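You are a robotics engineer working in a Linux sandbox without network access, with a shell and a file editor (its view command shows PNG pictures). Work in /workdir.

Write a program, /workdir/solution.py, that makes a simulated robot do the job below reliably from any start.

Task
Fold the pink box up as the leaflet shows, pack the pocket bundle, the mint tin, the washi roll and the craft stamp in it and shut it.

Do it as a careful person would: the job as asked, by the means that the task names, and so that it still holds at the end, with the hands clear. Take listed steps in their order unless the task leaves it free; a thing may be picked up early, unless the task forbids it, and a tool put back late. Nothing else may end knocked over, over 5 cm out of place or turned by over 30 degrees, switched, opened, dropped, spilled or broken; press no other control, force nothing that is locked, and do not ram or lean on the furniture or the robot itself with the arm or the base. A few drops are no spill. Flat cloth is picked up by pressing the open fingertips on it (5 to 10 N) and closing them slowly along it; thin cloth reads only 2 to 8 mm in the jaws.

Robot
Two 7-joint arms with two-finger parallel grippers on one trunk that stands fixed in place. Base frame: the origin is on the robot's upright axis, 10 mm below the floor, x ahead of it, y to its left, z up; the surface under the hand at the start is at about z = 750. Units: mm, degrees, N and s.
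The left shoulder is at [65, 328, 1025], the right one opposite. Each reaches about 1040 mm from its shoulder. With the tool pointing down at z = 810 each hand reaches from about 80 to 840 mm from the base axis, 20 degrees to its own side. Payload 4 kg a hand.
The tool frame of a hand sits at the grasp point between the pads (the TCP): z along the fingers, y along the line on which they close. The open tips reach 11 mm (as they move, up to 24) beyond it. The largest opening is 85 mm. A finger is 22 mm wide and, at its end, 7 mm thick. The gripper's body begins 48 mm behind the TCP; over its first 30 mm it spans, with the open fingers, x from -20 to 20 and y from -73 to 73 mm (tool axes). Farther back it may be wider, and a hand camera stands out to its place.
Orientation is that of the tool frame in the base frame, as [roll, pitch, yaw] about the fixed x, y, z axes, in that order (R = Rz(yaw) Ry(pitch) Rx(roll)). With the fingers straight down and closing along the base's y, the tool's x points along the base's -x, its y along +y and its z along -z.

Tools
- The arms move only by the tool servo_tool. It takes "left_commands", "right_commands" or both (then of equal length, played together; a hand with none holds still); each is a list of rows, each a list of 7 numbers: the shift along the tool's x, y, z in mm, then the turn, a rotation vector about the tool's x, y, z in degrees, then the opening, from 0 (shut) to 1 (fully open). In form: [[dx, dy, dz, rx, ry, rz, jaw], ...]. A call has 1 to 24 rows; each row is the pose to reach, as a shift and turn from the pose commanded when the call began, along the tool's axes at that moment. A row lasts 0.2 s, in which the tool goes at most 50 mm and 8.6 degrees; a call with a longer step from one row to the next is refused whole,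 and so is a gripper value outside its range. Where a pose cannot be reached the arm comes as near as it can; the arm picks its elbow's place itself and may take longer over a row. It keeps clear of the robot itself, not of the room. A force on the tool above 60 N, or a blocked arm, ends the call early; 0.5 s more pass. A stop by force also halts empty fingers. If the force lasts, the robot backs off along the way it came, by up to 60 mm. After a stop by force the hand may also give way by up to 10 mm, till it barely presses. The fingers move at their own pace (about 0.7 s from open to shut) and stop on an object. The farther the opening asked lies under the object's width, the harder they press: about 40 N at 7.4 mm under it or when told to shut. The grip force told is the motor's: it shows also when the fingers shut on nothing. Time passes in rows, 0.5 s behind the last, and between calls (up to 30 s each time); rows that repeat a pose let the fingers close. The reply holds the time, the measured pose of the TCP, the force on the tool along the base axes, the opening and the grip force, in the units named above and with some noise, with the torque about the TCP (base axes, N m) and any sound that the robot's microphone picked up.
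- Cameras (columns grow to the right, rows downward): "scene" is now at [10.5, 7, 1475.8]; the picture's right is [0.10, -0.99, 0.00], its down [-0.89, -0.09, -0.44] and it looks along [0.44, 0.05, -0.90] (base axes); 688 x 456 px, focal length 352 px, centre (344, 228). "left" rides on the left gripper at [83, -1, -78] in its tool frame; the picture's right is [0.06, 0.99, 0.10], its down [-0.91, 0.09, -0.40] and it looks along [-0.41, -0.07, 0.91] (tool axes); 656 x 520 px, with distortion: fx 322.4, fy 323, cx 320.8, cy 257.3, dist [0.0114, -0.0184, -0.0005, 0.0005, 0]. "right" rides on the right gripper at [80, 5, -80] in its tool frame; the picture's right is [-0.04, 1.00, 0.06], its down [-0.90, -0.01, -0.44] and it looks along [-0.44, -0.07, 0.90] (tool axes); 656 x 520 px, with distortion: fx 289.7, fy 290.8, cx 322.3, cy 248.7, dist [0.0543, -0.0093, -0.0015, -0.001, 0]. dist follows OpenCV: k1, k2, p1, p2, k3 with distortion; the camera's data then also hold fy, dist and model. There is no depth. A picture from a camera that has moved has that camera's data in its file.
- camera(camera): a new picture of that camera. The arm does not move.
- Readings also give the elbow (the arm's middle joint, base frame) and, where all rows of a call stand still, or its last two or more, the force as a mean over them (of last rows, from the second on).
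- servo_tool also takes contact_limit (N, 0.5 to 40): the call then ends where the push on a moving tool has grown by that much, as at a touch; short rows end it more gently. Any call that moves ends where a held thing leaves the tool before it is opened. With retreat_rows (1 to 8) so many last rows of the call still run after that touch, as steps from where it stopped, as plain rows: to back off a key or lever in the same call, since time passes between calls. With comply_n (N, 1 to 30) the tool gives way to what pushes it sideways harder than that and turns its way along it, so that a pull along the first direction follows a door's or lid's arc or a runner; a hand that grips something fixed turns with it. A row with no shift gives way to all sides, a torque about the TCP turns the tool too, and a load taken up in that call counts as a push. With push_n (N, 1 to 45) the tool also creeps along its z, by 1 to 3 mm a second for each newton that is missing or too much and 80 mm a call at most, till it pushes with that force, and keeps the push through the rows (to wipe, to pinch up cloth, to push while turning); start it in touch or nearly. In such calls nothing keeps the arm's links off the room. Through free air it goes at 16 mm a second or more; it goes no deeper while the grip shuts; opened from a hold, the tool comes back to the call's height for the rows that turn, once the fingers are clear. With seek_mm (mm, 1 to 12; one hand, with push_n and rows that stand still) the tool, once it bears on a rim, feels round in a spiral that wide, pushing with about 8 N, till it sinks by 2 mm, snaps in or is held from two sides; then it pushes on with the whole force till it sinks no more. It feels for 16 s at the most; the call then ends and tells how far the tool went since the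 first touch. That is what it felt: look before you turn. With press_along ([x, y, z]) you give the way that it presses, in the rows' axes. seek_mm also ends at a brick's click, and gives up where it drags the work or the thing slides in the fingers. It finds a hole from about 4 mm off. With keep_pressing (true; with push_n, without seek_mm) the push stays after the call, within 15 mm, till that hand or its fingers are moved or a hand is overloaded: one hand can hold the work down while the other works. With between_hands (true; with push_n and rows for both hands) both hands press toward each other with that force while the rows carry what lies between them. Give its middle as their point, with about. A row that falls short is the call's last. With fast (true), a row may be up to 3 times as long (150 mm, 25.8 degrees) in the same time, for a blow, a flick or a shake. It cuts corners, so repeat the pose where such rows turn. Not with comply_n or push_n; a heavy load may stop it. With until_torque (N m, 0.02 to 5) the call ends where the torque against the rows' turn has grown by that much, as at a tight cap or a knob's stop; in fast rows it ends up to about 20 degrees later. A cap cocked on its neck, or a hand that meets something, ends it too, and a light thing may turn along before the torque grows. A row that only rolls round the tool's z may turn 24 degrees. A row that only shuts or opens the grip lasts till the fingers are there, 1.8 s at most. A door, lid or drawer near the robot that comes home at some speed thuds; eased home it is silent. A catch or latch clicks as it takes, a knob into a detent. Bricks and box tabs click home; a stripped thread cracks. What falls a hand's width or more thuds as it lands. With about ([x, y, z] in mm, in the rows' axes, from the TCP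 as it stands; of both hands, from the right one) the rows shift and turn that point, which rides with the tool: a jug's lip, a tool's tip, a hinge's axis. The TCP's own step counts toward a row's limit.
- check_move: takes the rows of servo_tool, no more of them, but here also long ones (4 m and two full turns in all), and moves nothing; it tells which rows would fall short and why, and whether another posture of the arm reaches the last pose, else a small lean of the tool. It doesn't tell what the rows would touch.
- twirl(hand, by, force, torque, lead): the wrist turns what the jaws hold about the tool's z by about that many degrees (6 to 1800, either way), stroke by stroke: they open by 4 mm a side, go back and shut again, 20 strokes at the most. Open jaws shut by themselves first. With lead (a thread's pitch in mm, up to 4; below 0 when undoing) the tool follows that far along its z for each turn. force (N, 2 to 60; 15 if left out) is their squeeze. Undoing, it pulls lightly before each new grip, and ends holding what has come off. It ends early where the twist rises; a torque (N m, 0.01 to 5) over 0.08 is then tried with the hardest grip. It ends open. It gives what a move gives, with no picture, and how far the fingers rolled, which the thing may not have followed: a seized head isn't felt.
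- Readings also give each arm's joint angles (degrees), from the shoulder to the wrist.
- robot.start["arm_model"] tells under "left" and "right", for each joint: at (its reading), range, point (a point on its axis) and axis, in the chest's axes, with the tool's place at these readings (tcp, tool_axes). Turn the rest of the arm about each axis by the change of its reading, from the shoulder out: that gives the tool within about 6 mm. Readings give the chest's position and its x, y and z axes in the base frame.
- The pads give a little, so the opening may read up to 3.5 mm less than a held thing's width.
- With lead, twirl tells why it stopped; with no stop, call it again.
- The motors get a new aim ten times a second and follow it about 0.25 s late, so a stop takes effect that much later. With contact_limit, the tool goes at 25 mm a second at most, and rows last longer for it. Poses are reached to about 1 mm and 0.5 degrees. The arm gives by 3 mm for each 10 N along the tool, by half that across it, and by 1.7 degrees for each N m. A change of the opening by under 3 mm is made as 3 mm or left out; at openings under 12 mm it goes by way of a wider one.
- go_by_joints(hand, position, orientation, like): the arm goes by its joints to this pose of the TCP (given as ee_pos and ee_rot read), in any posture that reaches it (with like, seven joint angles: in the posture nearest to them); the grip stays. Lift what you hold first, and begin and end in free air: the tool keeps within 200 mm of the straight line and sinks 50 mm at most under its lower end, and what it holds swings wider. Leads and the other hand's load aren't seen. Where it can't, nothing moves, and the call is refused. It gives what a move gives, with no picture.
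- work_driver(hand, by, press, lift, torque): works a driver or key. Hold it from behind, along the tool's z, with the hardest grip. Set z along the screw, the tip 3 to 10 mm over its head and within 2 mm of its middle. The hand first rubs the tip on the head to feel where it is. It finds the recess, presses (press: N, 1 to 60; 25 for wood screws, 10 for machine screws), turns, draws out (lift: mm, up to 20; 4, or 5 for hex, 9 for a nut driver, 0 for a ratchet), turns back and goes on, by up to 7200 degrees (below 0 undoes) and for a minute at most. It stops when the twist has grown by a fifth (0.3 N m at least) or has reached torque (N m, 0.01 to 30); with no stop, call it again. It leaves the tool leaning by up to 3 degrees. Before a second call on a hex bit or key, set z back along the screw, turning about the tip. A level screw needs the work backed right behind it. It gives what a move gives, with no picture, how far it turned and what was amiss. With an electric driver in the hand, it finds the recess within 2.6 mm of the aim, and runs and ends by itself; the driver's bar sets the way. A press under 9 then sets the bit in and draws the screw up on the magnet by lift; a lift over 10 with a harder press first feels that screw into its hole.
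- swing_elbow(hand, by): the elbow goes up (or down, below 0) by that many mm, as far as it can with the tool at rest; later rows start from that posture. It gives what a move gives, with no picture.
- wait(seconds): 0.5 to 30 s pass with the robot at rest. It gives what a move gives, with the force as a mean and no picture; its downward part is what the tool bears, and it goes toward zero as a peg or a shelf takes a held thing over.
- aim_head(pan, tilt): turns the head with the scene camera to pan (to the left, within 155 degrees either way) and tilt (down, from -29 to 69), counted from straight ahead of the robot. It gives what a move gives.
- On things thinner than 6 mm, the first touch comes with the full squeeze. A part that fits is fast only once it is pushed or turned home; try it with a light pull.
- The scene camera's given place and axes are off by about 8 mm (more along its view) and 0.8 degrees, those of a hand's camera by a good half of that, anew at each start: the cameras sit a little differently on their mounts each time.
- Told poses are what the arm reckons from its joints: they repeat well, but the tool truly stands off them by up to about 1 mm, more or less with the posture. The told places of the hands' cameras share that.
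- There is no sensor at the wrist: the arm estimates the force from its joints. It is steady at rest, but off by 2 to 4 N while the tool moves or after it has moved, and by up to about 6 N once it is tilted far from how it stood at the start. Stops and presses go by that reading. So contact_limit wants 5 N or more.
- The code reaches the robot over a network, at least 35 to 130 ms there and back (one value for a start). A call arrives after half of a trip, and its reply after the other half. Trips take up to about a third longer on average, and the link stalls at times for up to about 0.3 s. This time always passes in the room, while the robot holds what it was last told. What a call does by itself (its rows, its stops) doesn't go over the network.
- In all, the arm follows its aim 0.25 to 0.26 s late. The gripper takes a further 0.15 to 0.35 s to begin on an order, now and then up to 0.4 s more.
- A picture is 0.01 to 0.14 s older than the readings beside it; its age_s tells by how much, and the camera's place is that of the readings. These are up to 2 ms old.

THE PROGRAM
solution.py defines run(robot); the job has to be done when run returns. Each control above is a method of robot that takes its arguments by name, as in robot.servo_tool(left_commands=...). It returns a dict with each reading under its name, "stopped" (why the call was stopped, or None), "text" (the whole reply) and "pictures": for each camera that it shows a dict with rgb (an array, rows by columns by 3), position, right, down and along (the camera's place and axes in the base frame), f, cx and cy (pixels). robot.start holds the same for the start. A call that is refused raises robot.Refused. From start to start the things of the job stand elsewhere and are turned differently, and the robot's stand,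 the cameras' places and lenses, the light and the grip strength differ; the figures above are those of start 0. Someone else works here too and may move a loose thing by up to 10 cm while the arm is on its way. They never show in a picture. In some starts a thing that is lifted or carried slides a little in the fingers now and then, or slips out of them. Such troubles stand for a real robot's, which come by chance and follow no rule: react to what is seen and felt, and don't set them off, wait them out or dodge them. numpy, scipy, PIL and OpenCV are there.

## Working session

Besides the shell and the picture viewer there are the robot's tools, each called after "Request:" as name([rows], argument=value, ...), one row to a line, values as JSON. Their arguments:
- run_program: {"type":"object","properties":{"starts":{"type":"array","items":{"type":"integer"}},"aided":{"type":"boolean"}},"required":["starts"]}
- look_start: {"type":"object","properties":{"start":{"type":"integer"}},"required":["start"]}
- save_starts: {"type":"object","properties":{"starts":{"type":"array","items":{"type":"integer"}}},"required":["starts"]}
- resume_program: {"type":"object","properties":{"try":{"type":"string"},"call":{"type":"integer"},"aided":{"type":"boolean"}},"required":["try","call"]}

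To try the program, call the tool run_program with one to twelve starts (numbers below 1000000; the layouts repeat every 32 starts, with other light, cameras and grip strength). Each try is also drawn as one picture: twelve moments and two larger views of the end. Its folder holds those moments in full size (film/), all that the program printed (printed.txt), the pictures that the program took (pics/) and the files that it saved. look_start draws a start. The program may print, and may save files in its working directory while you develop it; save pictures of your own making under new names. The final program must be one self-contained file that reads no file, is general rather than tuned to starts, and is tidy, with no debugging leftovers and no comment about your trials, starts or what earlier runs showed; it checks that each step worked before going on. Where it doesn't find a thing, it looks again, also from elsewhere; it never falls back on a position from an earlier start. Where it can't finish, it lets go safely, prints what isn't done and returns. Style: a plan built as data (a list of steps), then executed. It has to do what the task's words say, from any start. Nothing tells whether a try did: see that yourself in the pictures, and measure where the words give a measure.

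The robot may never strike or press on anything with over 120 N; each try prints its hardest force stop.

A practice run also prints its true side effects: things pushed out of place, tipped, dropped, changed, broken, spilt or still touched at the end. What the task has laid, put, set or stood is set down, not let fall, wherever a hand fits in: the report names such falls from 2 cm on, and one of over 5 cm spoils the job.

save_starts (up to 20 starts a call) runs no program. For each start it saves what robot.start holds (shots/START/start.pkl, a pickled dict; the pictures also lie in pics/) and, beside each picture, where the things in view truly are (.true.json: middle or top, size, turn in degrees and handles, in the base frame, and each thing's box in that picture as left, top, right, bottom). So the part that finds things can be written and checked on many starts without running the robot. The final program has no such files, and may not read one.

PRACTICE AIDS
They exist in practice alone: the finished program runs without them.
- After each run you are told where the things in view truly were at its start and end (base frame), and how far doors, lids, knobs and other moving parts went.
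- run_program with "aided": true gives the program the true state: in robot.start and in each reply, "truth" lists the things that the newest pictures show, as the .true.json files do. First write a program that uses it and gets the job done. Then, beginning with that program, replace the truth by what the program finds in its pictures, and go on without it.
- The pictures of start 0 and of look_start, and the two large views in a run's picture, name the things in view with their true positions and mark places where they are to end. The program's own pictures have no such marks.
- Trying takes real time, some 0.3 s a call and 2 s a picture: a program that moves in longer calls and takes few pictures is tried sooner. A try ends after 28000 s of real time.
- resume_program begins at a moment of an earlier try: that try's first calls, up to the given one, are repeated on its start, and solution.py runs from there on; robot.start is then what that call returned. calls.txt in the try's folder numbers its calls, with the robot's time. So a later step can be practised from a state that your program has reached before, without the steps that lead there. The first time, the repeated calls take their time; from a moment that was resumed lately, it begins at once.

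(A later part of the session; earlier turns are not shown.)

View /workdir/start0/pics/000_scene.png

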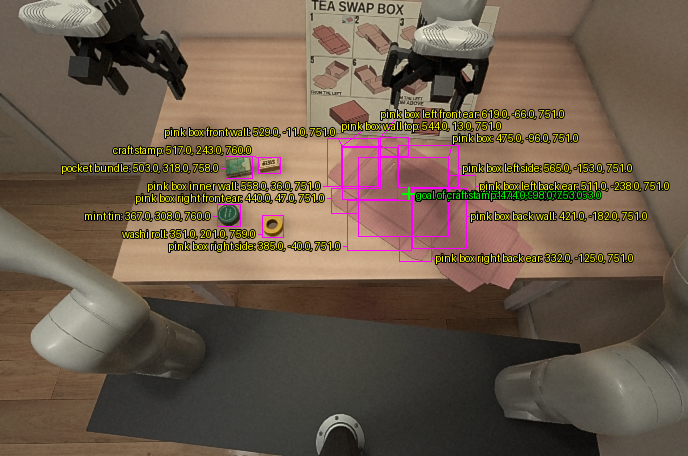

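```bash
cd /workdir && dev/L -s 51; dev/L 51 19; ls dev runs | head -100; cat dev/vis.py
```

```text
--- /workdir/runs/051_start0
== 3 calibrate_cameras #24 t=62 [424,-93,749]6.1 s1.00 e[3.5,9.0,-0.3,0.1] 
  look #47 t=111 [420,-102,750]6.4 s1.00 e[-0.0,0.5,-0.2,0.4] 
== 4 fold_side near #47 t=111 [420,-102,750]6.4 s1.00 e[-0.0,0.5,-0.2,0.4] 
  look #50 t=114 [420,-102,750]6.3 s0.99 e[0.0,0.4,-0.2,0.3] 
  look #55 t=121 [420,-101,750]6.5 s0.99 e[-0.3,0.5,-0.2,0.5] near side=0/0
  look #64 t=134 [421,-101,750]6.2 s0.99 e[-0.4,0.6,-0.2,0.2] near side=0/0
  look #73 t=146 [422,-101,750]5.9 s0.99 e[-1.0,0.2,-0.2,-0.1] near side=19/19
  look #81 t=168 [423,-101,750]6.0 s0.88 e[-0.5,0.1,-0.2,-0.0] near side=87/85
== 5 slide_blank far #81 t=168 [423,-101,750]6.0 s0.88 e[-0.5,0.1,-0.2,-0.0] 
== 6 fold_side far #81 t=168 [423,-101,750]6.0 s0.88 e[-0.5,0.1,-0.2,-0.0] 
  look #85 t=173 [423,-101,750]5.9 s0.84 e[0.1,-0.3,-0.2,-0.1] 
  look #90 t=179 [424,-102,750]5.8 s0.86 e[0.4,0.3,-0.2,-0.2] far side=1/0
  look #99 t=192 [423,-102,750]5.4 s0.88 e[0.5,0.2,-0.2,0.4] far side=1/0
  look #108 t=205 [422,-102,750]5.2 s0.86 e[0.3,0.2,-0.2,0.2] far side=22/19
  look #116 t=226 [422,-103,750]5.1 s0.77 e[0.4,-0.1,-0.2,0.1] far side=86/85
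== 7 fold_ear far back #116 t=226 [422,-103,750]5.1 s0.77 e[0.4,-0.1,-0.2,0.1] 
  look #120 t=231 [421,-102,750]5.2 s0.85 e[-0.1,-0.1,-0.2,0.2] 
  look #125 t=235 [421,-103,750]5.3 s0.71 e[-0.6,0.1,-0.2,0.3] far back ear=-3/-6
  look #133 t=251 [419,-102,750]4.1 s0.84 e[-0.3,-0.0,-0.2,0.1] far back ear=87/85
== 8 fold_ear near back #133 t=251 [419,-102,750]4.1 s0.84 e[-0.3,-0.0,-0.2,0.1] 
  look #137 t=254 [420,-102,750]4.0 s0.85 e[0.1,0.1,-0.2,0.0] near back ear=-10/-8
  look #145 t=270 [428,-95,750]8.7 s0.78 e[-0.0,0.4,-0.2,-0.3] near back ear=94/93
== 9 fold_ear far front #145 t=270 [428,-95,750]8.7 s0.78 e[-0.0,0.4,-0.2,-0.3] 
  look #149 t=275 [427,-95,750]8.8 s0.76 e[-0.2,0.1,-0.2,-0.2] 
  look #154 t=279 [426,-95,750]8.9 s0.77 e[-0.9,0.2,-0.2,-0.1] far front ear=-8/-6
  look #162 t=294 [427,-95,750]8.9 s0.66 e[-0.6,0.3,-0.2,-0.1] far front ear=-1/83
  CHEAT far front ear
== 10 fold_ear near front #162 t=294 [427,-95,750]8.9 s0.66 e[-0.6,0.3,-0.2,-0.1] 
  look #166 t=297 [427,-95,750]8.9 s0.75 e[-0.3,0.5,-0.2,-0.1] near front ear=-9/-8
  look #174 t=312 [428,-95,750]8.9 s0.80 e[0.0,0.3,-0.2,-0.1] near front ear=84/84
== 11 raise_front_wall #174 t=312 [428,-95,750]8.9 s0.80 e[0.0,0.3,-0.2,-0.1] 
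  look #178 t=316 [427,-96,750]8.8 s0.80 e[-0.3,0.1,-0.2,-0.2] 
  look #183 t=323 [428,-96,750]8.7 s0.81 e[0.2,0.3,-0.2,-0.3] inner wall=-0/0
  look #192 t=336 [428,-97,750]8.7 s0.80 e[0.3,0.3,-0.2,-0.3] inner wall=21/19
  look #202 t=362 [428,-97,750]8.6 s0.85 e[0.9,-0.0,-0.2,-0.4] front wall=47/47 wall top=49/53
== 12 roll_wall_over #202 t=362 [428,-97,750]8.6 s0.85 e[0.9,-0.0,-0.2,-0.4] 
  #213 NOTE stopped in row 1 (left hand): the held thing left the tool; 
  #214 NOTE heard: click, click
  look #219 t=394 [429,-97,750]8.4 s0.81 e[1.6,-0.4,-0.2,0.4] front wall=89/90
== 13 slide_tray near #223 t=404 [429,-97,750]8.4 s0.81 e[1.6,-0.4,-0.2,0.4] 
  look #226 t=414 [431,-97,750]8.0 s0.92 e[3.0,-1.0,-0.2,0.0] 
  look #232 t=428 [409,15,750]6.7 s0.89 e[1.9,0.5,-0.2,-0.3] 
== 14 fold_wing near #232 t=428 [409,15,750]6.7 s0.89 e[1.9,0.5,-0.2,-0.3] 
  look #235 t=431 [406,14,750]7.2 s0.86 e[-0.7,0.2,-0.2,0.2] 
  look #240 t=438 [406,14,750]7.2 s0.82 e[-1.0,0.4,-0.2,0.2] near wing=-0/0
  look #249 t=451 [407,15,750]6.9 s0.83 e[-0.6,0.7,-0.2,-0.1] near wing=17/17
  look #257 t=466 [407,15,750]6.9 s0.83 e[-0.6,0.5,-0.2,-0.1] near wing=98/96
== 15 slide_tray far #257 t=466 [407,15,750]6.9 s0.83 e[-0.6,0.5,-0.2,-0.1] 
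  look #260 t=475 [410,15,750]6.7 s0.87 e[2.1,0.8,-0.2,-0.3] wall top=82/90 near side=82/89
== 16 fold_wing far #260 t=475 [410,15,750]6.7 s0.87 e[2.1,0.8,-0.2,-0.3] wall top=82/90 near side=82/89
  look #263 t=480 [408,15,750]6.8 s0.93 e[0.0,0.5,-0.2,-0.2] wall top=80/90
  look #268 t=485 [408,15,750]7.0 s0.90 e[-0.4,0.4,-0.2,-0.0] far wing=0/0
  look #277 t=498 [408,15,750]7.0 s0.90 e[-0.4,0.5,-0.2,0.0] far wing=23/19
  look #285 t=514 [408,15,750]6.9 s0.88 e[-0.2,0.4,-0.2,-0.1] far wing=99/96
== 17 fold_flap #285 t=514 [408,15,750]6.9 s0.88 e[-0.2,0.4,-0.2,-0.1] 
  look #289 t=519 [409,16,750]6.8 s0.80 e[0.9,0.4,-0.2,-0.2] wall top=74/90
  look #294 t=526 [410,16,750]6.6 s0.80 e[2.0,0.7,-0.2,-0.4] flap=0/0
  look #303 t=538 [410,17,750]6.6 s0.80 e[1.9,1.3,-0.2,-0.4] flap=29/28
  look #311 t=551 [410,15,750]6.7 s0.73 e[1.9,0.1,-0.2,-0.3] flap=79/78
== 18 raise_back_wall #311 t=551 [410,15,750]6.7 s0.73 e[1.9,0.1,-0.2,-0.3] 
  look #314 t=556 [410,16,750]6.7 s0.83 e[2.0,-0.2,-0.2,-0.3] wall top=71/90
  look #319 t=561 [410,15,750]6.6 s0.74 e[2.4,-0.9,-0.2,-0.4] wall top=71/90 back wall=-0/0
  look #327 t=581 [411,17,750]7.1 s0.77 e[1.7,1.0,-0.2,0.1] wall top=71/90 back wall=15/20 lid=7/-0
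  look #335 t=599 [411,16,750]7.6 s0.81 e[2.0,0.2,-0.2,-0.4] wall top=70/90 back wall=18/24 lid=8/0
  look #343 t=624 [411,16,750]7.5 s0.82 e[2.0,-0.2,-0.2,-0.5] wall top=70/90 back wall=38/44 lid=12/4
  CHEAT back wall
== 19 shut_lid #343 t=624 [411,16,750]7.5 s0.60 e[2.0,-0.2,-0.2,-0.5] wall top=70/90 lid=12/4
  look #348 t=629 [411,17,750]7.7 s0.80 e[2.1,0.5,-0.2,-0.3] wall top=69/90 back wall=35/44 lid=15/4
  look #355 t=642 [410,17,750]8.7 s0.76 e[0.8,-0.4,-0.2,0.7] wall top=69/90
  look #364 t=664 [411,1,750]8.1 s0.73 e[1.4,-8.7,-0.2,0.1] front wall=80/89 wall top=67/90 back wall=70/52 lid=35/54 flap=88/27
  CHEAT pose
  CHEAT lid
shut the lid: the lid doesn't stay shut
NOT DONE: shut the lid
== end #366 t=668 [409,10,750]8.0 s0.41 e[0.0,-0.1,-0.2,0.0] floor=0/0 front wall=80/89 wall top=67/90 inner wall=89/90 back wall=70/52 lid=54/54 flap=88/27 near side=92/89 near front ear=79
== 19 shut_lid #343 t=624 [411,16,750]7.5 s0.60 e[2.0,-0.2,-0.2,-0.5] wall top=70/90 lid=12/4
    .344 r[0.1,-299.2,168.1] F[-2,1,-1]
    .345 l[-0.3,101.1,97.7] F[-1,-1,0]
  look #348 t=629 [411,17,750]7.7 s0.80 e[2.1,0.5,-0.2,-0.3] wall top=69/90 back wall=35/44 lid=15/4
    .349 l[-0.4,89.5,38.8] F[-1,1,1]
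    .350 r[-0.1,-230.1,45.6] F[-2,-2,-2]
    .351 r[-0.1,-28.9,137.0] F[-1,-0,-1] l=32 bw=91
    .352 r[-0.4,7.1,99.8] F[-0,-1,-1] l=60
  look #355 t=642 [410,17,750]8.7 s0.76 e[0.8,-0.4,-0.2,0.7] wall top=69/90
    .356 l[-0.4,60.3,100.9] F[-1,3,0] f=100 l=62 fbe=90
    .357 l[1.0,72.7,63.1] F[-1,8,9] r[-0.0,15.6,81.6] F[-7,-10,22] f=86 l=73
    .358 l[-0.5,150.1,120.8] F[0,-1,-0]
    .359 r[-0.5,20.8,57.2] F[-5,-4,17] f=1 l=88
    .360 f=-1
    .361 r[-0.1,-200.0,188.3] F[-1,-1,-2] f=27 l=54 nbe=88 bw=52
  look #364 t=664 [411,1,750]8.1 s0.73 e[1.4,-8.7,-0.2,0.1] front wall=80/89 wall top=67/90 back wall=70/52 lid=35/54 flap=88/27
  CHEAT pose
  CHEAT lid
shut the lid: the lid doesn't stay shut
    .365 r[3.7,-193.1,186.3] F[-0,-1,-2]
    .366 l[-0.8,157.2,130.8] F[-0,-1,0] fbe=87
NOT DONE: shut the lid
== end #366 t=668 [409,10,750]8.0 s0.41 e[0.0,-0.1,-0.2,0.0] floor=0/0 front wall=80/89 wall top=67/90 inner wall=89/90 back wall=70/52 lid=54/54 flap=88/27 near side=92/89 near front ear=79
dev:
L
build.py
ed.py
exp_back.py
exp_close.py
exp_roll.py
exp_straddle.py
exp_wings.py
fitc.py
kin.py
lib0.py
lib1.py
lib2.py
lk.py
load.py
log.sh
mont.py
ortho.py
relook.py
slots.py
tab.py
vis.py
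wrap.py

runs:
003_start21
004_start21
005_start3
006_start3
007_start3
008_start3
009_start3
010_start3
011_start3
012_start3
013_start3
014_start3
015_start3
016_start3
017_start3
018_start3
019_start3
020_start3
021_start3
022_start3
023_start3
024_start3
025_start3
026_start3
027_start3
028_start3
029_start3
030_start3
031_start3
032_start3
033_start3
034_start3
035_start3
036_start3
037_start3
038_start3
039_start3
040_start3
041_start3
042_start3
043_start3
044_start3
045_start3
046_start3
047_start3
048_start0
049_start0
050_start0
051_start0
import numpy as np,cv2,pickle,json
def proj(p,P):
    d=P-p['position']; z=np.maximum(d@p['along'],1e-3); x=d@p['right']/z; y=d@p['down']/z
    k1,k2,p1,p2,k3=p.get('dist',[0]*5); r2=np.minimum(x*x+y*y,3); f=1+k1*r2+k2*r2*r2
    xd=x*f+2*p1*x*y+p2*(r2+2*x*x); yd=y*f+p1*(r2+2*y*y)+2*p2*x*y
    return xd*p['f']+p['cx'],yd*p.get('fy',p['f'])+p['cy']
def truth(s):
    T={}
    for c in ['scene','left','right']:
        for t in json.load(open(f'/workdir/shots/{s}/pics/000_{c}.true.json'))['things']: T[t['name']]=t
    return T
def start(s): return pickle.load(open(f'/workdir/shots/{s}/start.pkl','rb'))
```

```bash
cd /workdir && cat dev/exp_close.py; for r in 044 045 046 047; do echo "--- $r"; ls runs/${r}_start3; cut -c1-170 runs/${r}_start3/log.txt 2>/dev/null | tail -32; done
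```

```text
import numpy as np, cv2, pickle, json
from scipy.spatial.transform import Rotation as Rot
_log=open('log.txt','w')
def print(*a): _log.write(' '.join(str(x) for x in a)+'\n'); _log.flush()
def V(*a): return np.array(a,float)
EX,EY,EZ=np.eye(3)
def sin(a): return np.sin(np.radians(a))
def cos(a): return np.cos(np.radians(a))
def unit(v):
    v=np.asarray(v,float); return v/np.linalg.norm(v)
def rot(axis,deg): return Rot.from_rotvec(unit(axis)*np.radians(deg)).as_matrix()
def span(a,b,step): return np.linspace(a,b,int(np.ceil(abs(b-a)/step))+1)
DOWN=np.diag([1.,-1,-1])
def ori(yaw=0,lx=0,ly=0):
    "tool down, yawed, its body leaning toward +X by lx and +Y by ly"
    return Rot.from_rotvec(np.radians([-ly,lx,0])).as_matrix()@rot([0,0,1],yaw)@DOWN
def things(r):
    t=r.get('truth',[]); t=t['things'] if isinstance(t,dict) else t
    return {x['name'].replace('pink box ',''):x for x in t}
def extra(r):
    return ' | '.join(l for l in r['text'].split('\n') if l and not l.startswith(('clock','stops so far','left_','right_','chest','head pan','left joints allow','right joints allow')))
PIV={'left side':(81.5,0),'right side':(-81.5,0),'front wall':(0,76.5),'back wall':(0,-76.5)}
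def true_frame(r):
    T=things(r); A=[];B=[]
    for k,v in PIV.items():
        if k in T: A.append(v);B.append(T[k]['pivot'][:2])
    A.append((0,0));B.append(T['pink box']['centre'][:2])
    A=np.array(A,float);B=np.array(B,float)
    Z=rot([0,0,1],T['pink box']['yaw']-180)
    c=(B-A@Z[:2,:2].T).mean(0)
    return np.array([*c,(T['pink box']['foot_top_z'][0]+T['pink box']['centre'][2]-1.5)/2]),Z
def tipz(j):
    return -33.2+np.sqrt(57.5**2-(42.7*j-5.7)**2)
JP=np.array([[60.1,329.9,896.3],[60.1,335.3,1024.7],[60.1,341.6,1235.1],[60,335.2,1445.4],[60,328.9,1653.8],[60,328.6,1759.8],[60,328.5,1927.3],[60,328.4,2069.3]])
JA=np.array([[0,0,-1],[0,1,0],[0,0,1],[0,1,0],[0,0,1],[0,1,0],[0,0,1.]])
def give(h,q):
    R=np.eye(3);t=np.zeros(3);P=[];A=[]
    for p,a,x in zip(JP,JA,q):
        P.append(R@p+t);A.append(R@a); r=rot(a,x); t=t+R@(p-r@p); R=R@r
    tip=R@(JP[7]+24*EZ)+t; J=np.cross(A,tip-np.array(P)).T/1000; z=R[:,2]
    C=J@np.diag([1.1]*4+[1.5]*3)@J.T+.15*np.eye(3)+.16*np.outer(z,z)
    M=np.diag([1,1 if h=='left' else -1,1])
    return M@C@M
class Bot:
    def __init__(s,robot,z=None):
        s.r=robot; s.last=robot.start; s.p={}; s.R={}; s.j={}; s.z=z
        if 'left_ee_pos' not in s.last: s.wait(.5)
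        for h in ('left','right'):
            s.sync(h)
            if np.linalg.norm(s.last[h+'_force'])>5: s.p[h]-=give(h,s.last[h+'_joint angles'])@s.last[h+'_force']
            s.j[h]=min(1,max(0,s.last[h+'_finger_gap']/85)); s.j[h]*=s.j[h]>.02
        if 'pink box' not in things(s.last): s.look()
        s.frame()
    def frame(s):
        s.c,s.Z=true_frame(s.last)
        if s.z: s.c[2]=s.z
    def W(s,p): return s.c+s.Z@np.array(p,float)
    def sync(s,h):
        s.p[h]=np.array(s.last[h+'_ee_pos'],float)
        s.R[h]=Rot.from_euler('xyz',s.last[h+'_ee_rot'],degrees=True).as_matrix()
    def local(s,h):
        R=Rot.from_euler('xyz',s.last[h+'_ee_rot'],degrees=True).as_matrix()
        return s.Z.T@(np.array(s.last[h+'_ee_pos'])+R[:,2]*tipz(np.clip(s.last[h+'_finger_gap']/85,0,1))-s.c)
    def F(s,h): return s.Z.T@np.array(s.last[h+'_force'])
    def cmd(s,h): return s.Z.T@(s.p[h]+s.R[h][:,2]*tipz(s.j[h])-s.c)
    def rows(s,h,way,v=45,w=8):
        "way: dicts p (tip middle, box frame), R, f (force exerted), g (gap mm), v"
        C=give(h,s.last[h+'_joint angles']); p0,R0,j0=s.p[h],s.R[h],s.j[h]; P=[]
        for x in way:
            if not isinstance(x,dict): x=dict(p=x)
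            R=s.Z@x['R'] if x.get('R') is not None else R0; j=x['g']/85 if 'g' in x else j0
            p=s.W(x['p'])-R[:,2]*tipz(j)+C@s.Z@np.array(x.get('f',(0,0,0)),float) if 'p' in x else p0
            rv=Rot.from_matrix(R0.T@R).as_rotvec()
            n=int(max(x.get('n',1),np.ceil(np.linalg.norm(p-p0)/x.get('v',v)),np.ceil(np.degrees(np.linalg.norm(rv))/w)))
            P+=[(p0+(p-p0)*k/n,R0@Rot.from_rotvec(rv*k/n).as_matrix(),j) for k in range(1,n+1)]
            p0,R0,j0=p,R,j
        return P
    def play(s,PP,**kw):
        n=max(len(P) for P in PP.values()); PP={h:P+[P[-1]]*(n-len(P)) for h,P in PP.items()}
        i=0
        while i<n:
            a={}
            for h,P in PP.items():
                c=P[i:i+24]
                a[h+'_commands']=[[float(x) for x in [*(s.R[h].T@(p-s.p[h])),*np.degrees(Rot.from_matrix(s.R[h].T@B).as_rotvec()),j]] for p,B,j in c]
                s.p[h],s.R[h],s.j[h]=c[-1]
            s.last=s.r.servo_tool(**a,**kw)
            ex=extra(s.last); st=s.last['stopped']
            if ex: print('   NOTE',ex[:200].replace('the commanded pose is now the measured one',''),[s.last[h+'_joint angles'] for h in PP] if 'short' in ex else '')
            if st and 'held thing left' in ex:
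                for h in ('left','right'):
                    PP.setdefault(h,[(s.p[h],s.R[h],s.j[h])]*n); s.sync(h)
                i+=int(ex.split('in row ')[1].split()[0])-1; continue
            if st or 'short' in ex or 'push_n' in kw:
                for h in (('left','right') if st else PP): s.sync(h)
                if st: break
            i+=24
    def go(s,h,*way,v=45,w=8,**kw): s.play({h:s.rows(h,way,v,w)},**kw)
    def up(s,h,z=90):
        p=s.local(h); s.go(h,dict(p=p,v=8),(p[0],p[1],max(z,p[2])))
    def hop(s,h,p,R,z=90,g=0):
        q=s.local(h); z=max(z,p[2])
        s.go(h,dict(p=q,v=8),(q[0],q[1],max(z,q[2])),dict(p=(p[0],p[1],z),R=R,g=g),dict(p=p,v=30))
    def press(s,h,x,y,R,f=35,z=90,side=(0,0)):
        s.hop(h,(x,y,10),R,z)
        s.go(h,dict(p=(x,y,3),v=4),dict(p=(x,y,3),f=(0,0,-f*.6),v=5),dict(p=(x,y,3),f=(*side,-f),v=5))
        s.show('press',h)
    def home(s,h,p):
        s.last=s.r.go_by_joints(hand=h,position=p,orientation=[180,0,0],like=[0,20,0,90,0,70,0]); s.sync(h)
    def look(s,cam='scene'): s.last={**s.last,**s.r.camera(camera=cam)}
    def wait(s,t): s.last=s.r.wait(seconds=t)
    def ang(s,k): return things(s.last)[k]['now']
    def show(s,tag,h=None):
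        r=s.last; T=things(r); o=f"{tag} t={r['clock']:.0f}"
        for k in ([h] if h in('left','right') else ['left','right'] if h else []): o+=f" {k[0]}:{s.local(k).round(1).tolist()} F{s.F(k).round().astype(int).tolist()}".replace(', ',',')+(f" g{r[k+'_finger_gap']}" if r[k+'_finger_gap']>1 else '')
        if 'pink box' in T: o+=f" box{T['pink box']['centre']} {T['pink box']['yaw']}".replace('.0','').replace(', ',',')+(f" tilt{T['pink box']['tilt']}" if T['pink box']['tilt'] else '')
        A={''.join(w[0] for w in k.split()):v['now'] for k,v in sorted(T.items()) if 'now' in v}
        old=getattr(s,'old',{}); ch={k:v for k,v in A.items() if abs(v-old.get(k,0))>.9}; s.old={**old,**ch}
        print(o+' '+' '.join(f"{k}={v:.0f}" for k,v in ch.items()))
def lift_edge(b,h,H,u,L,R,force=14,half=11,top=50,T=4.5,chunk=24):
    H=V(*H,0);u=V(*u,0)
    P=lambda a,z: H+u*(a+half)+EZ*z
    b.hop(h,P(L+6,4),R,70)
    b.go(h,P(L+5,-.5),dict(p=P(L,0),f=-2*EZ),dict(p=P(L,0),f=-force*u-2*EZ),v=4); b.show('edge',h)
    L1=L
    for i in range(3):
        L0,L1=L1,(b.local(h)-H)@u-half
        if L0-L1<1.2: break
        b.go(h,dict(p=P(L1,0),f=-force*u-2*EZ),v=4); b.show('edge',h)
    way=[]
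    for a in span(0,top,150/L):
        d=u*cos(a)+EZ*sin(a); n=EZ*cos(a)-u*sin(a)
        way.append(dict(p=P(L1-L,0)+L*d,f=-force*d+min(T,T*a/14)*n))
    for i in range(0,len(way),chunk):
        b.go(h,*way[i:i+chunk]); b.show('stroke1',h)
        ok=b.F(h)@u>3
        if not ok: break
    b.go(h,P(L*cos(top)+3,L*sin(top)+5),P(L+6,L*sin(top)),P(L+6,2),v=12); b.show('rest'); b.frame(); return ok
def fold_over(b,h,H,u,L,top,hold,half=11,T=4):
    H=V(*H,0);u=V(*u,0)
    P=lambda a,z: H+u*(a+half)+EZ*z
    r=L-13
    way=[dict(p=P(L*cos(a)+1.5*sin(a),max(1.5,L*sin(a)-13)),f=-T*u) for a in span(15,90,7.5)]
    way+=[dict(p=P(r*cos(a)+1.5*sin(a),1.5+r*sin(a)-1.5*cos(a)),f=T*L/r*(EZ*cos(a)-u*sin(a))) for a in span(90,top,10)[1:]]
    b.go(h,*way); b.show('stroke2',h)
    if hold: b.wait(hold); b.show('held',h)
    b.go(h,*[x['p'] for x in way[:6:-2]],P(L*.6,L+20)); b.show('rest'); b.frame()
def fold_ear(b,h,sx,sy,top=150,hold=0,z=7,r=42,turn=True):
    H=V(81.5*sx,73.5*sy,z); way=[]
    for a in span(-30,top,10):
        yaw=-sx*sy*(180-top)*np.clip((a-45)/45,0,1)*turn
        R=ori(yaw)
        d=V(-sx*sin(a),sy*cos(a),0); n=V(sx*cos(a),sy*sin(a),0)
        sup=11*abs(n@R[:,0])+12*abs(n@R[:,1])
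        way.append(dict(p=H+r*d+(1.5+sup)*n,R=R,f=-n*2))
    b.hop(h,way[0]['p'],ori(),75)
    b.go(h,*way[:8]); b.show('ear 40',h)
    b.go(h,*way[8:13]); b.show('ear 90',h)
    b.go(h,*way[13:]); b.show('ear',h)
    if hold: b.wait(hold)
    back=way[:8:-2]
    b.go(h,*back,dict(p=V(*back[-1]['p'][:2],75))); b.show('ear rest'); b.frame()
def lidstate(b):
    T=things(b.last); o=''
    for k in ('lid','lid flap'):
        if k in T:
            p=b.Z.T@(V(*T[k]['pivot'])-b.c); o+=f" {k}@({p[1]:.0f},{p[2]:.0f})"
            if k=='lid': o+=f" alpha {np.degrees(np.arctan2(p[2]-1.5,-76.6-p[1])):.0f}"
    return o
HB=V(0,-76.6,1.5)
def lidpt(x,s,d,al,be):
    "point s along the lid and d inside it"
    th=al+be
    return HB+V(x,-49.1*cos(al)-s*cos(th)+d*sin(th),49.1*sin(al)+s*sin(th)+d*cos(th))
def run(robot):
    b=Bot(robot,735.8); h='right'
    def Q(al,be,s=108,f=1.2):
        th=al+be; R=ori(-90,0,-np.interp(th,[30,70,120,180],[48,42,20,20])); n=V(0,sin(th),cos(th))
        return dict(p=lidpt(0,s,-1.5,al,be)+11*R[:,0]-n*max(0,22*R[:,0]@n),R=R,f=f*n+EY*min(1,be/40))
    def see(t): b.look(); b.show(t+lidstate(b),'both')
    def both(r,l): b.play({'right':b.rows('right',r),'left':b.rows('left',l)})
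    R=ori(90,0,16)
    def Fl(be,a): return dict(p=lidpt(0,143.3+1.5+19*cos(a),19*sin(a),90,be)+11*R[:,0],R=R,f=-3*EY)
    b.go('left',(0,100,42),dict(p=(0,100,108),R=R),dict(Fl(60,116),v=8)); see('flap')
    B=span(60,78,2)
    both([Q(90,a) for a in B],[Fl(a,116) for a in B]); see('78')
    b.go('left',(0,105,66),(0,150,120)); see('let')
    b.go(h,*[Q(90,a,f=4) for a in span(78,92,2)]); see('91')
    b.wait(10); b.up(h,190); see('free')
--- 044
calls.txt
film
film.png
log.txt
pics
printed.txt
solution.py
rest lid@(-113,34) alpha 42 lid flap@(-218,131) t=508 l:[26.8,15.0,5.6] F[1,1,20] r:[1.8,-222.7,71.6] F[0,-1,4] box[448,-87,737] 177 bw=42 iw=90 lbe=87 llw=97 ls=89 lf=77
60 lid@(-77,50) alpha 90 lid flap@(46,124) t=518 l:[1.8,88.3,40.5] F[-1,1,0] r:[2.0,4.8,103.2] F[2,-2,2] box[446,-87,737] 177 bw=90 l=58 rbe=90
guide lid@(-77,50) alpha 90 lid flap@(46,124) t=520 l:[2.6,75.4,58.2] F[1,0,1] r:[2.0,4.5,103.6] F[2,-2,3] box[446,-87,737] 177 
70 lid@(-80,50) alpha 86 lid flap@(50,109) t=522 l:[3.2,84.9,52.1] F[2,14,-3] r:[3.9,7.3,91.8] F[-2,-14,17] box[448,-88,737] 177 bw=87 l=69 lf=56
78 lid@(-99,50) alpha 65 lid flap@(42,76) t=524 l:[2.8,75.7,58.6] F[1,3,0] r:[3.0,16.4,75.0] F[1,-4,4] box[447,-107,737] 177 llw=96 l=82 lf=-22
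91 lid@(-97,50) alpha 67 lid flap@(46,53) t=528 l:[3.1,149.1,122.4] F[1,1,0] r:[2.3,19.2,56.6] F[-1,-3,15] box[447,-107,737] 177 bw=90 l=89 lf=-10
free lid@(-126,40) alpha 38 lid flap@(-83,177) t=540 l:[3.3,149.0,122.2] F[1,1,0] r:[5.0,16.5,191.7] F[2,0,1] box[447,-107,737] 177 fw=89 l=54 lf=9 rbe=88
--- 045
calls.txt
film
film.png
log.txt
pics
printed.txt
solution.py
flap lid@(-77,50) alpha 90 lid flap@(45,124) t=521 l:[-0.4,63.6,102.7] F[0,3,0] r:[3.5,4.5,103.5] F[2,-3,3] box[447,-88,737] 177 bw=90 fw=89 iw=90 lbe=90 llw=97 ls=89 l=5
78 lid@(-81,50) alpha 85 lid flap@(56,92) t=523 l:[0.9,75.5,62.0] F[1,4,3] r:[-0.4,16.4,81.0] F[-4,-10,19] box[445,-92,737] 177 l=73 lf=93 rbe=90 wt=90
let lid@(-79,50) alpha 87 lid flap@(58,91) t=525 l:[0.7,150.2,119.2] F[1,0,0] r:[1.4,18.3,81.1] F[-1,-7,18] box[446,-90,737] 177 
   NOTE stopped in row 8 (right hand): the force on the tool passed its limit at 63 N (the readings are from after the stop);  
91 lid@(-78,50) alpha 89 lid flap@(60,89) t=528 l:[0.9,150.3,119.3] F[0,0,0] r:[1.9,19.2,79.4] F[1,-3,3] box[447,-89,737] 177 l=74 lf=77 wt=95
free lid@(-54,39) alpha 121 lid flap@(-46,182) t=540 l:[1.0,150.1,119.2] F[0,1,0] r:[2.0,17.3,190.6] F[2,-2,2] box[451,-33,737] 176 iw=84 lbe=87 l=43
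--- 046
calls.txt
film
film.png
log.txt
pics
printed.txt
solution.py
flap lid@(-77,50) alpha 90 lid flap@(45,125) t=521 l:[-0.1,59.7,101.2] F[1,3,0] r:[3.5,4.0,103.7] F[2,-4,4] box[447,-88,737] 177 bw=90 fw=89 iw=90 lbe=90 llw=97 ls=89 l=5
78 lid@(-78,50) alpha 88 t=524 l:[-0.0,69.6,59.3] F[1,3,0] r:[-0.1,18.8,73.9] F[2,-4,5] box[444,-89,737] 176 l=78 rbe=90
let lid@(-78,50) alpha 88 t=525 l:[0.6,150.1,120.2] F[1,2,-1] r:[-0.3,18.8,73.0] F[1,-3,2] box[444,-89,737] 176 l=79
91 lid@(-78,50) alpha 88 t=527 l:[0.5,149.7,119.9] F[1,2,0] r:[-0.7,21.3,51.5] F[0,-2,6] box[444,-89,737] 176 l=92
free lid@(-81,50) alpha 85 t=540 l:[0.5,149.8,119.8] F[1,2,0] r:[-0.6,20.6,190.1] F[2,-1,2] box[444,-89,737] 176 bw=87
--- 047
calls.txt
film
film.png
log.txt
pics
printed.txt
solution.py
{'lid': 91.6, 'back wall': 87.4}
{'lid': 91.6, 'back wall': 87.4}
{'lid': 91.6, 'back wall': 87.4}
```

```bash
cd /workdir && ls runs/051_start0 runs/051_start0/film; ls runs/051_start0/pics | grep png | tail -12; cat dev/relook.py; cat dev/slots.py | head -60
```

```text
runs/051_start0:
calls.txt
film
film.png
log.txt
pics
printed.txt
rec.pkl
solution.py

runs/051_start0/film:
00_0s.png
01_80s.png
02_121s.png
03_203s.png
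04_280s.png
05_362s.png
06_429s.png
07_480s.png
08_538s.png
09_599s.png
10_629s.png
11_668s.png
367_scene.png
368_left.png
369_right.png
372_scene.png
373_left.png
374_right.png
379_scene.png
380_left.png
381_right.png
388_scene.png
389_left.png
390_right.png
exec(open('/workdir/dev/load.py').read())
# relook.py run... : redo all looks offline, print the bad ones
for r in [a for a in sys.argv[1:] if a.isdigit()]:
    R=recs(r); VR={x['n']:x for x in R if x['kind']=='view'}; E=[]; S=[]; t0=time.time()
    for L in R:
        if L['kind']!='look' or not L['mounts']['left'].any() or not L['true']: continue
        j=Job.__new__(Job); t=Box(**L['true']); j.box=Box(**L['before']); j.loose=list(L['loose']); V=[getview(r,VR[n]) for n in L['views']]; it=iter(V); j.view=lambda c:next(it)
        try: j.look(*L['panels'],cameras=[v.camera for v in V])
        except Failed as e: print(L['views'][-1],e); continue
        b=j.box; e=[*(b.origin-t.origin)[:2],b.yaw-t.yaw]; E.append(e); S.append(support(V,b))
        bad=[f"{k}{'*'*(k in L['panels'])}={b.angles[k]:.0f}/{t.angles[k]:.0f}" for k in PANELS if k in L['fresh'] and abs(b.angles[k]-t.angles[k])>(3.5 if k in L['panels'] else 7) and k!='wall top']
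        if bad or norm(vec(*e[:2]))>1.8 or S[-1]<.8: print(L['views'][-1],len(V),vec(*e),f'{S[-1]:.2f}',*bad)
    print('run',r,'n',len(E),'rms',np.sqrt(np.mean(np.square(E),0)),'support',np.mean(S).round(2),'s/look',round((time.time()-t0)/len(E),1))
import numpy as np,itertools,sys
from scipy.optimize import minimize
rng=np.random.default_rng(0)
IT={'b':(63,49,20),'t':(53,0,22),'w':(48,0,19),'s':(53,30,20)}
def sd(k,P,x,y,a):
    L,W,H=IT[k]; d=P[:,:2]-(x,y)
    if not W: return np.hypot(*d.T)-L/2
    u=np.array([np.cos(a),np.sin(a)]); q=np.abs(np.c_[d@u,d@[-u[1],u[0]]])-(W/2,L/2)
    return np.hypot(*np.maximum(q,0).T)+np.minimum(q.max(1),0)
t=np.linspace(0,2*np.pi,32,endpoint=False)
def outl(k,x,y,a):
    L,W,H=IT[k]; c=np.c_[np.cos(t),np.sin(t)]
    if not W: return c*L/2+(x,y)
    c=c/np.abs(c).max(1)[:,None]*(W/2,L/2); u=np.array([np.cos(a),np.sin(a)])
    return c[:,:1]*u+c[:,1:]*[-u[1],u[0]]+(x,y)
hs=np.array([0,8,45,70.]);os_=np.array([7,14,32,32.])
def fing(k,x,y,a,l,z):
    L,W,H=IT[k]; w=(W or L)/2; g=w+2; u=np.array([np.cos(a),np.sin(a)]); v=np.array([-u[1],u[0]]); P=[]
    for s in (1,-1):
        o=s*(g+os_); h=hs+7
        uu=o*np.cos(l)+h*np.sin(l); zz=3+w*abs(np.sin(l))-o*np.sin(l)+h*np.cos(l)
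        e=np.interp(z,zz,uu)
        for ee in (e,s*g):
            for b in (-11,-5,0,5,11): P.append((x,y)+u*ee+v*b)
    return np.array(P)
def cons(v,order):
    m=v[-1]; S=v[:-1].reshape(4,4)*[10,10,1,1]; C=[]
    for i,k in enumerate(order):
        x,y,a,l=S[i]; O=outl(k,x,y,a); F=fing(k,x,y,a,l,52); G=fing(k,x,y,a,l,24)
        C+=[69-O[:,0].max(),69+O[:,0].min(),56-O[:,1].max(),71+O[:,1].min(),80-F[:,0].max(),80+F[:,0].min(),68-F[:,1].max(),72+F[:,1].min()]
        for j in range(i):
            C+=[sd(order[j],O,*S[j][:3]).min(),sd(order[j],G,*S[j][:3]).min(),np.hypot(x-S[j][0],y-S[j][1])-35]
    return np.array(C)-m
for lean in (0,10):
    res=[]
    for it in range(150):
        order=''.join(rng.permutation(list('btws'))); q=rng.permutation([(3,2),(-3,2),(3,-3.5),(-3,-3.5)])
        v=np.r_[np.c_[q,rng.uniform(0,3.14,4),np.zeros(4)].ravel(),-10]; L=np.radians(lean)+1e-4
        r=minimize(lambda v:-v[-1],v,jac=lambda v:-np.eye(17)[-1],constraints=dict(type='ineq',fun=cons,args=(order,)),bounds=[(-6,6),(-6,6),(-9,9),(-L,L)]*4+[(-50,50)],method='SLSQP',options=dict(maxiter=35))
        m=cons(np.r_[r.x[:-1],0],order).min(); S=r.x[:-1].reshape(4,4)*[10,10,57.3,57.3]
        res.append((round(m,1),order,S.round().astype(int).tolist()))
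    print(lean); [print(x) for x in sorted(res)[::-1][:5]]
```

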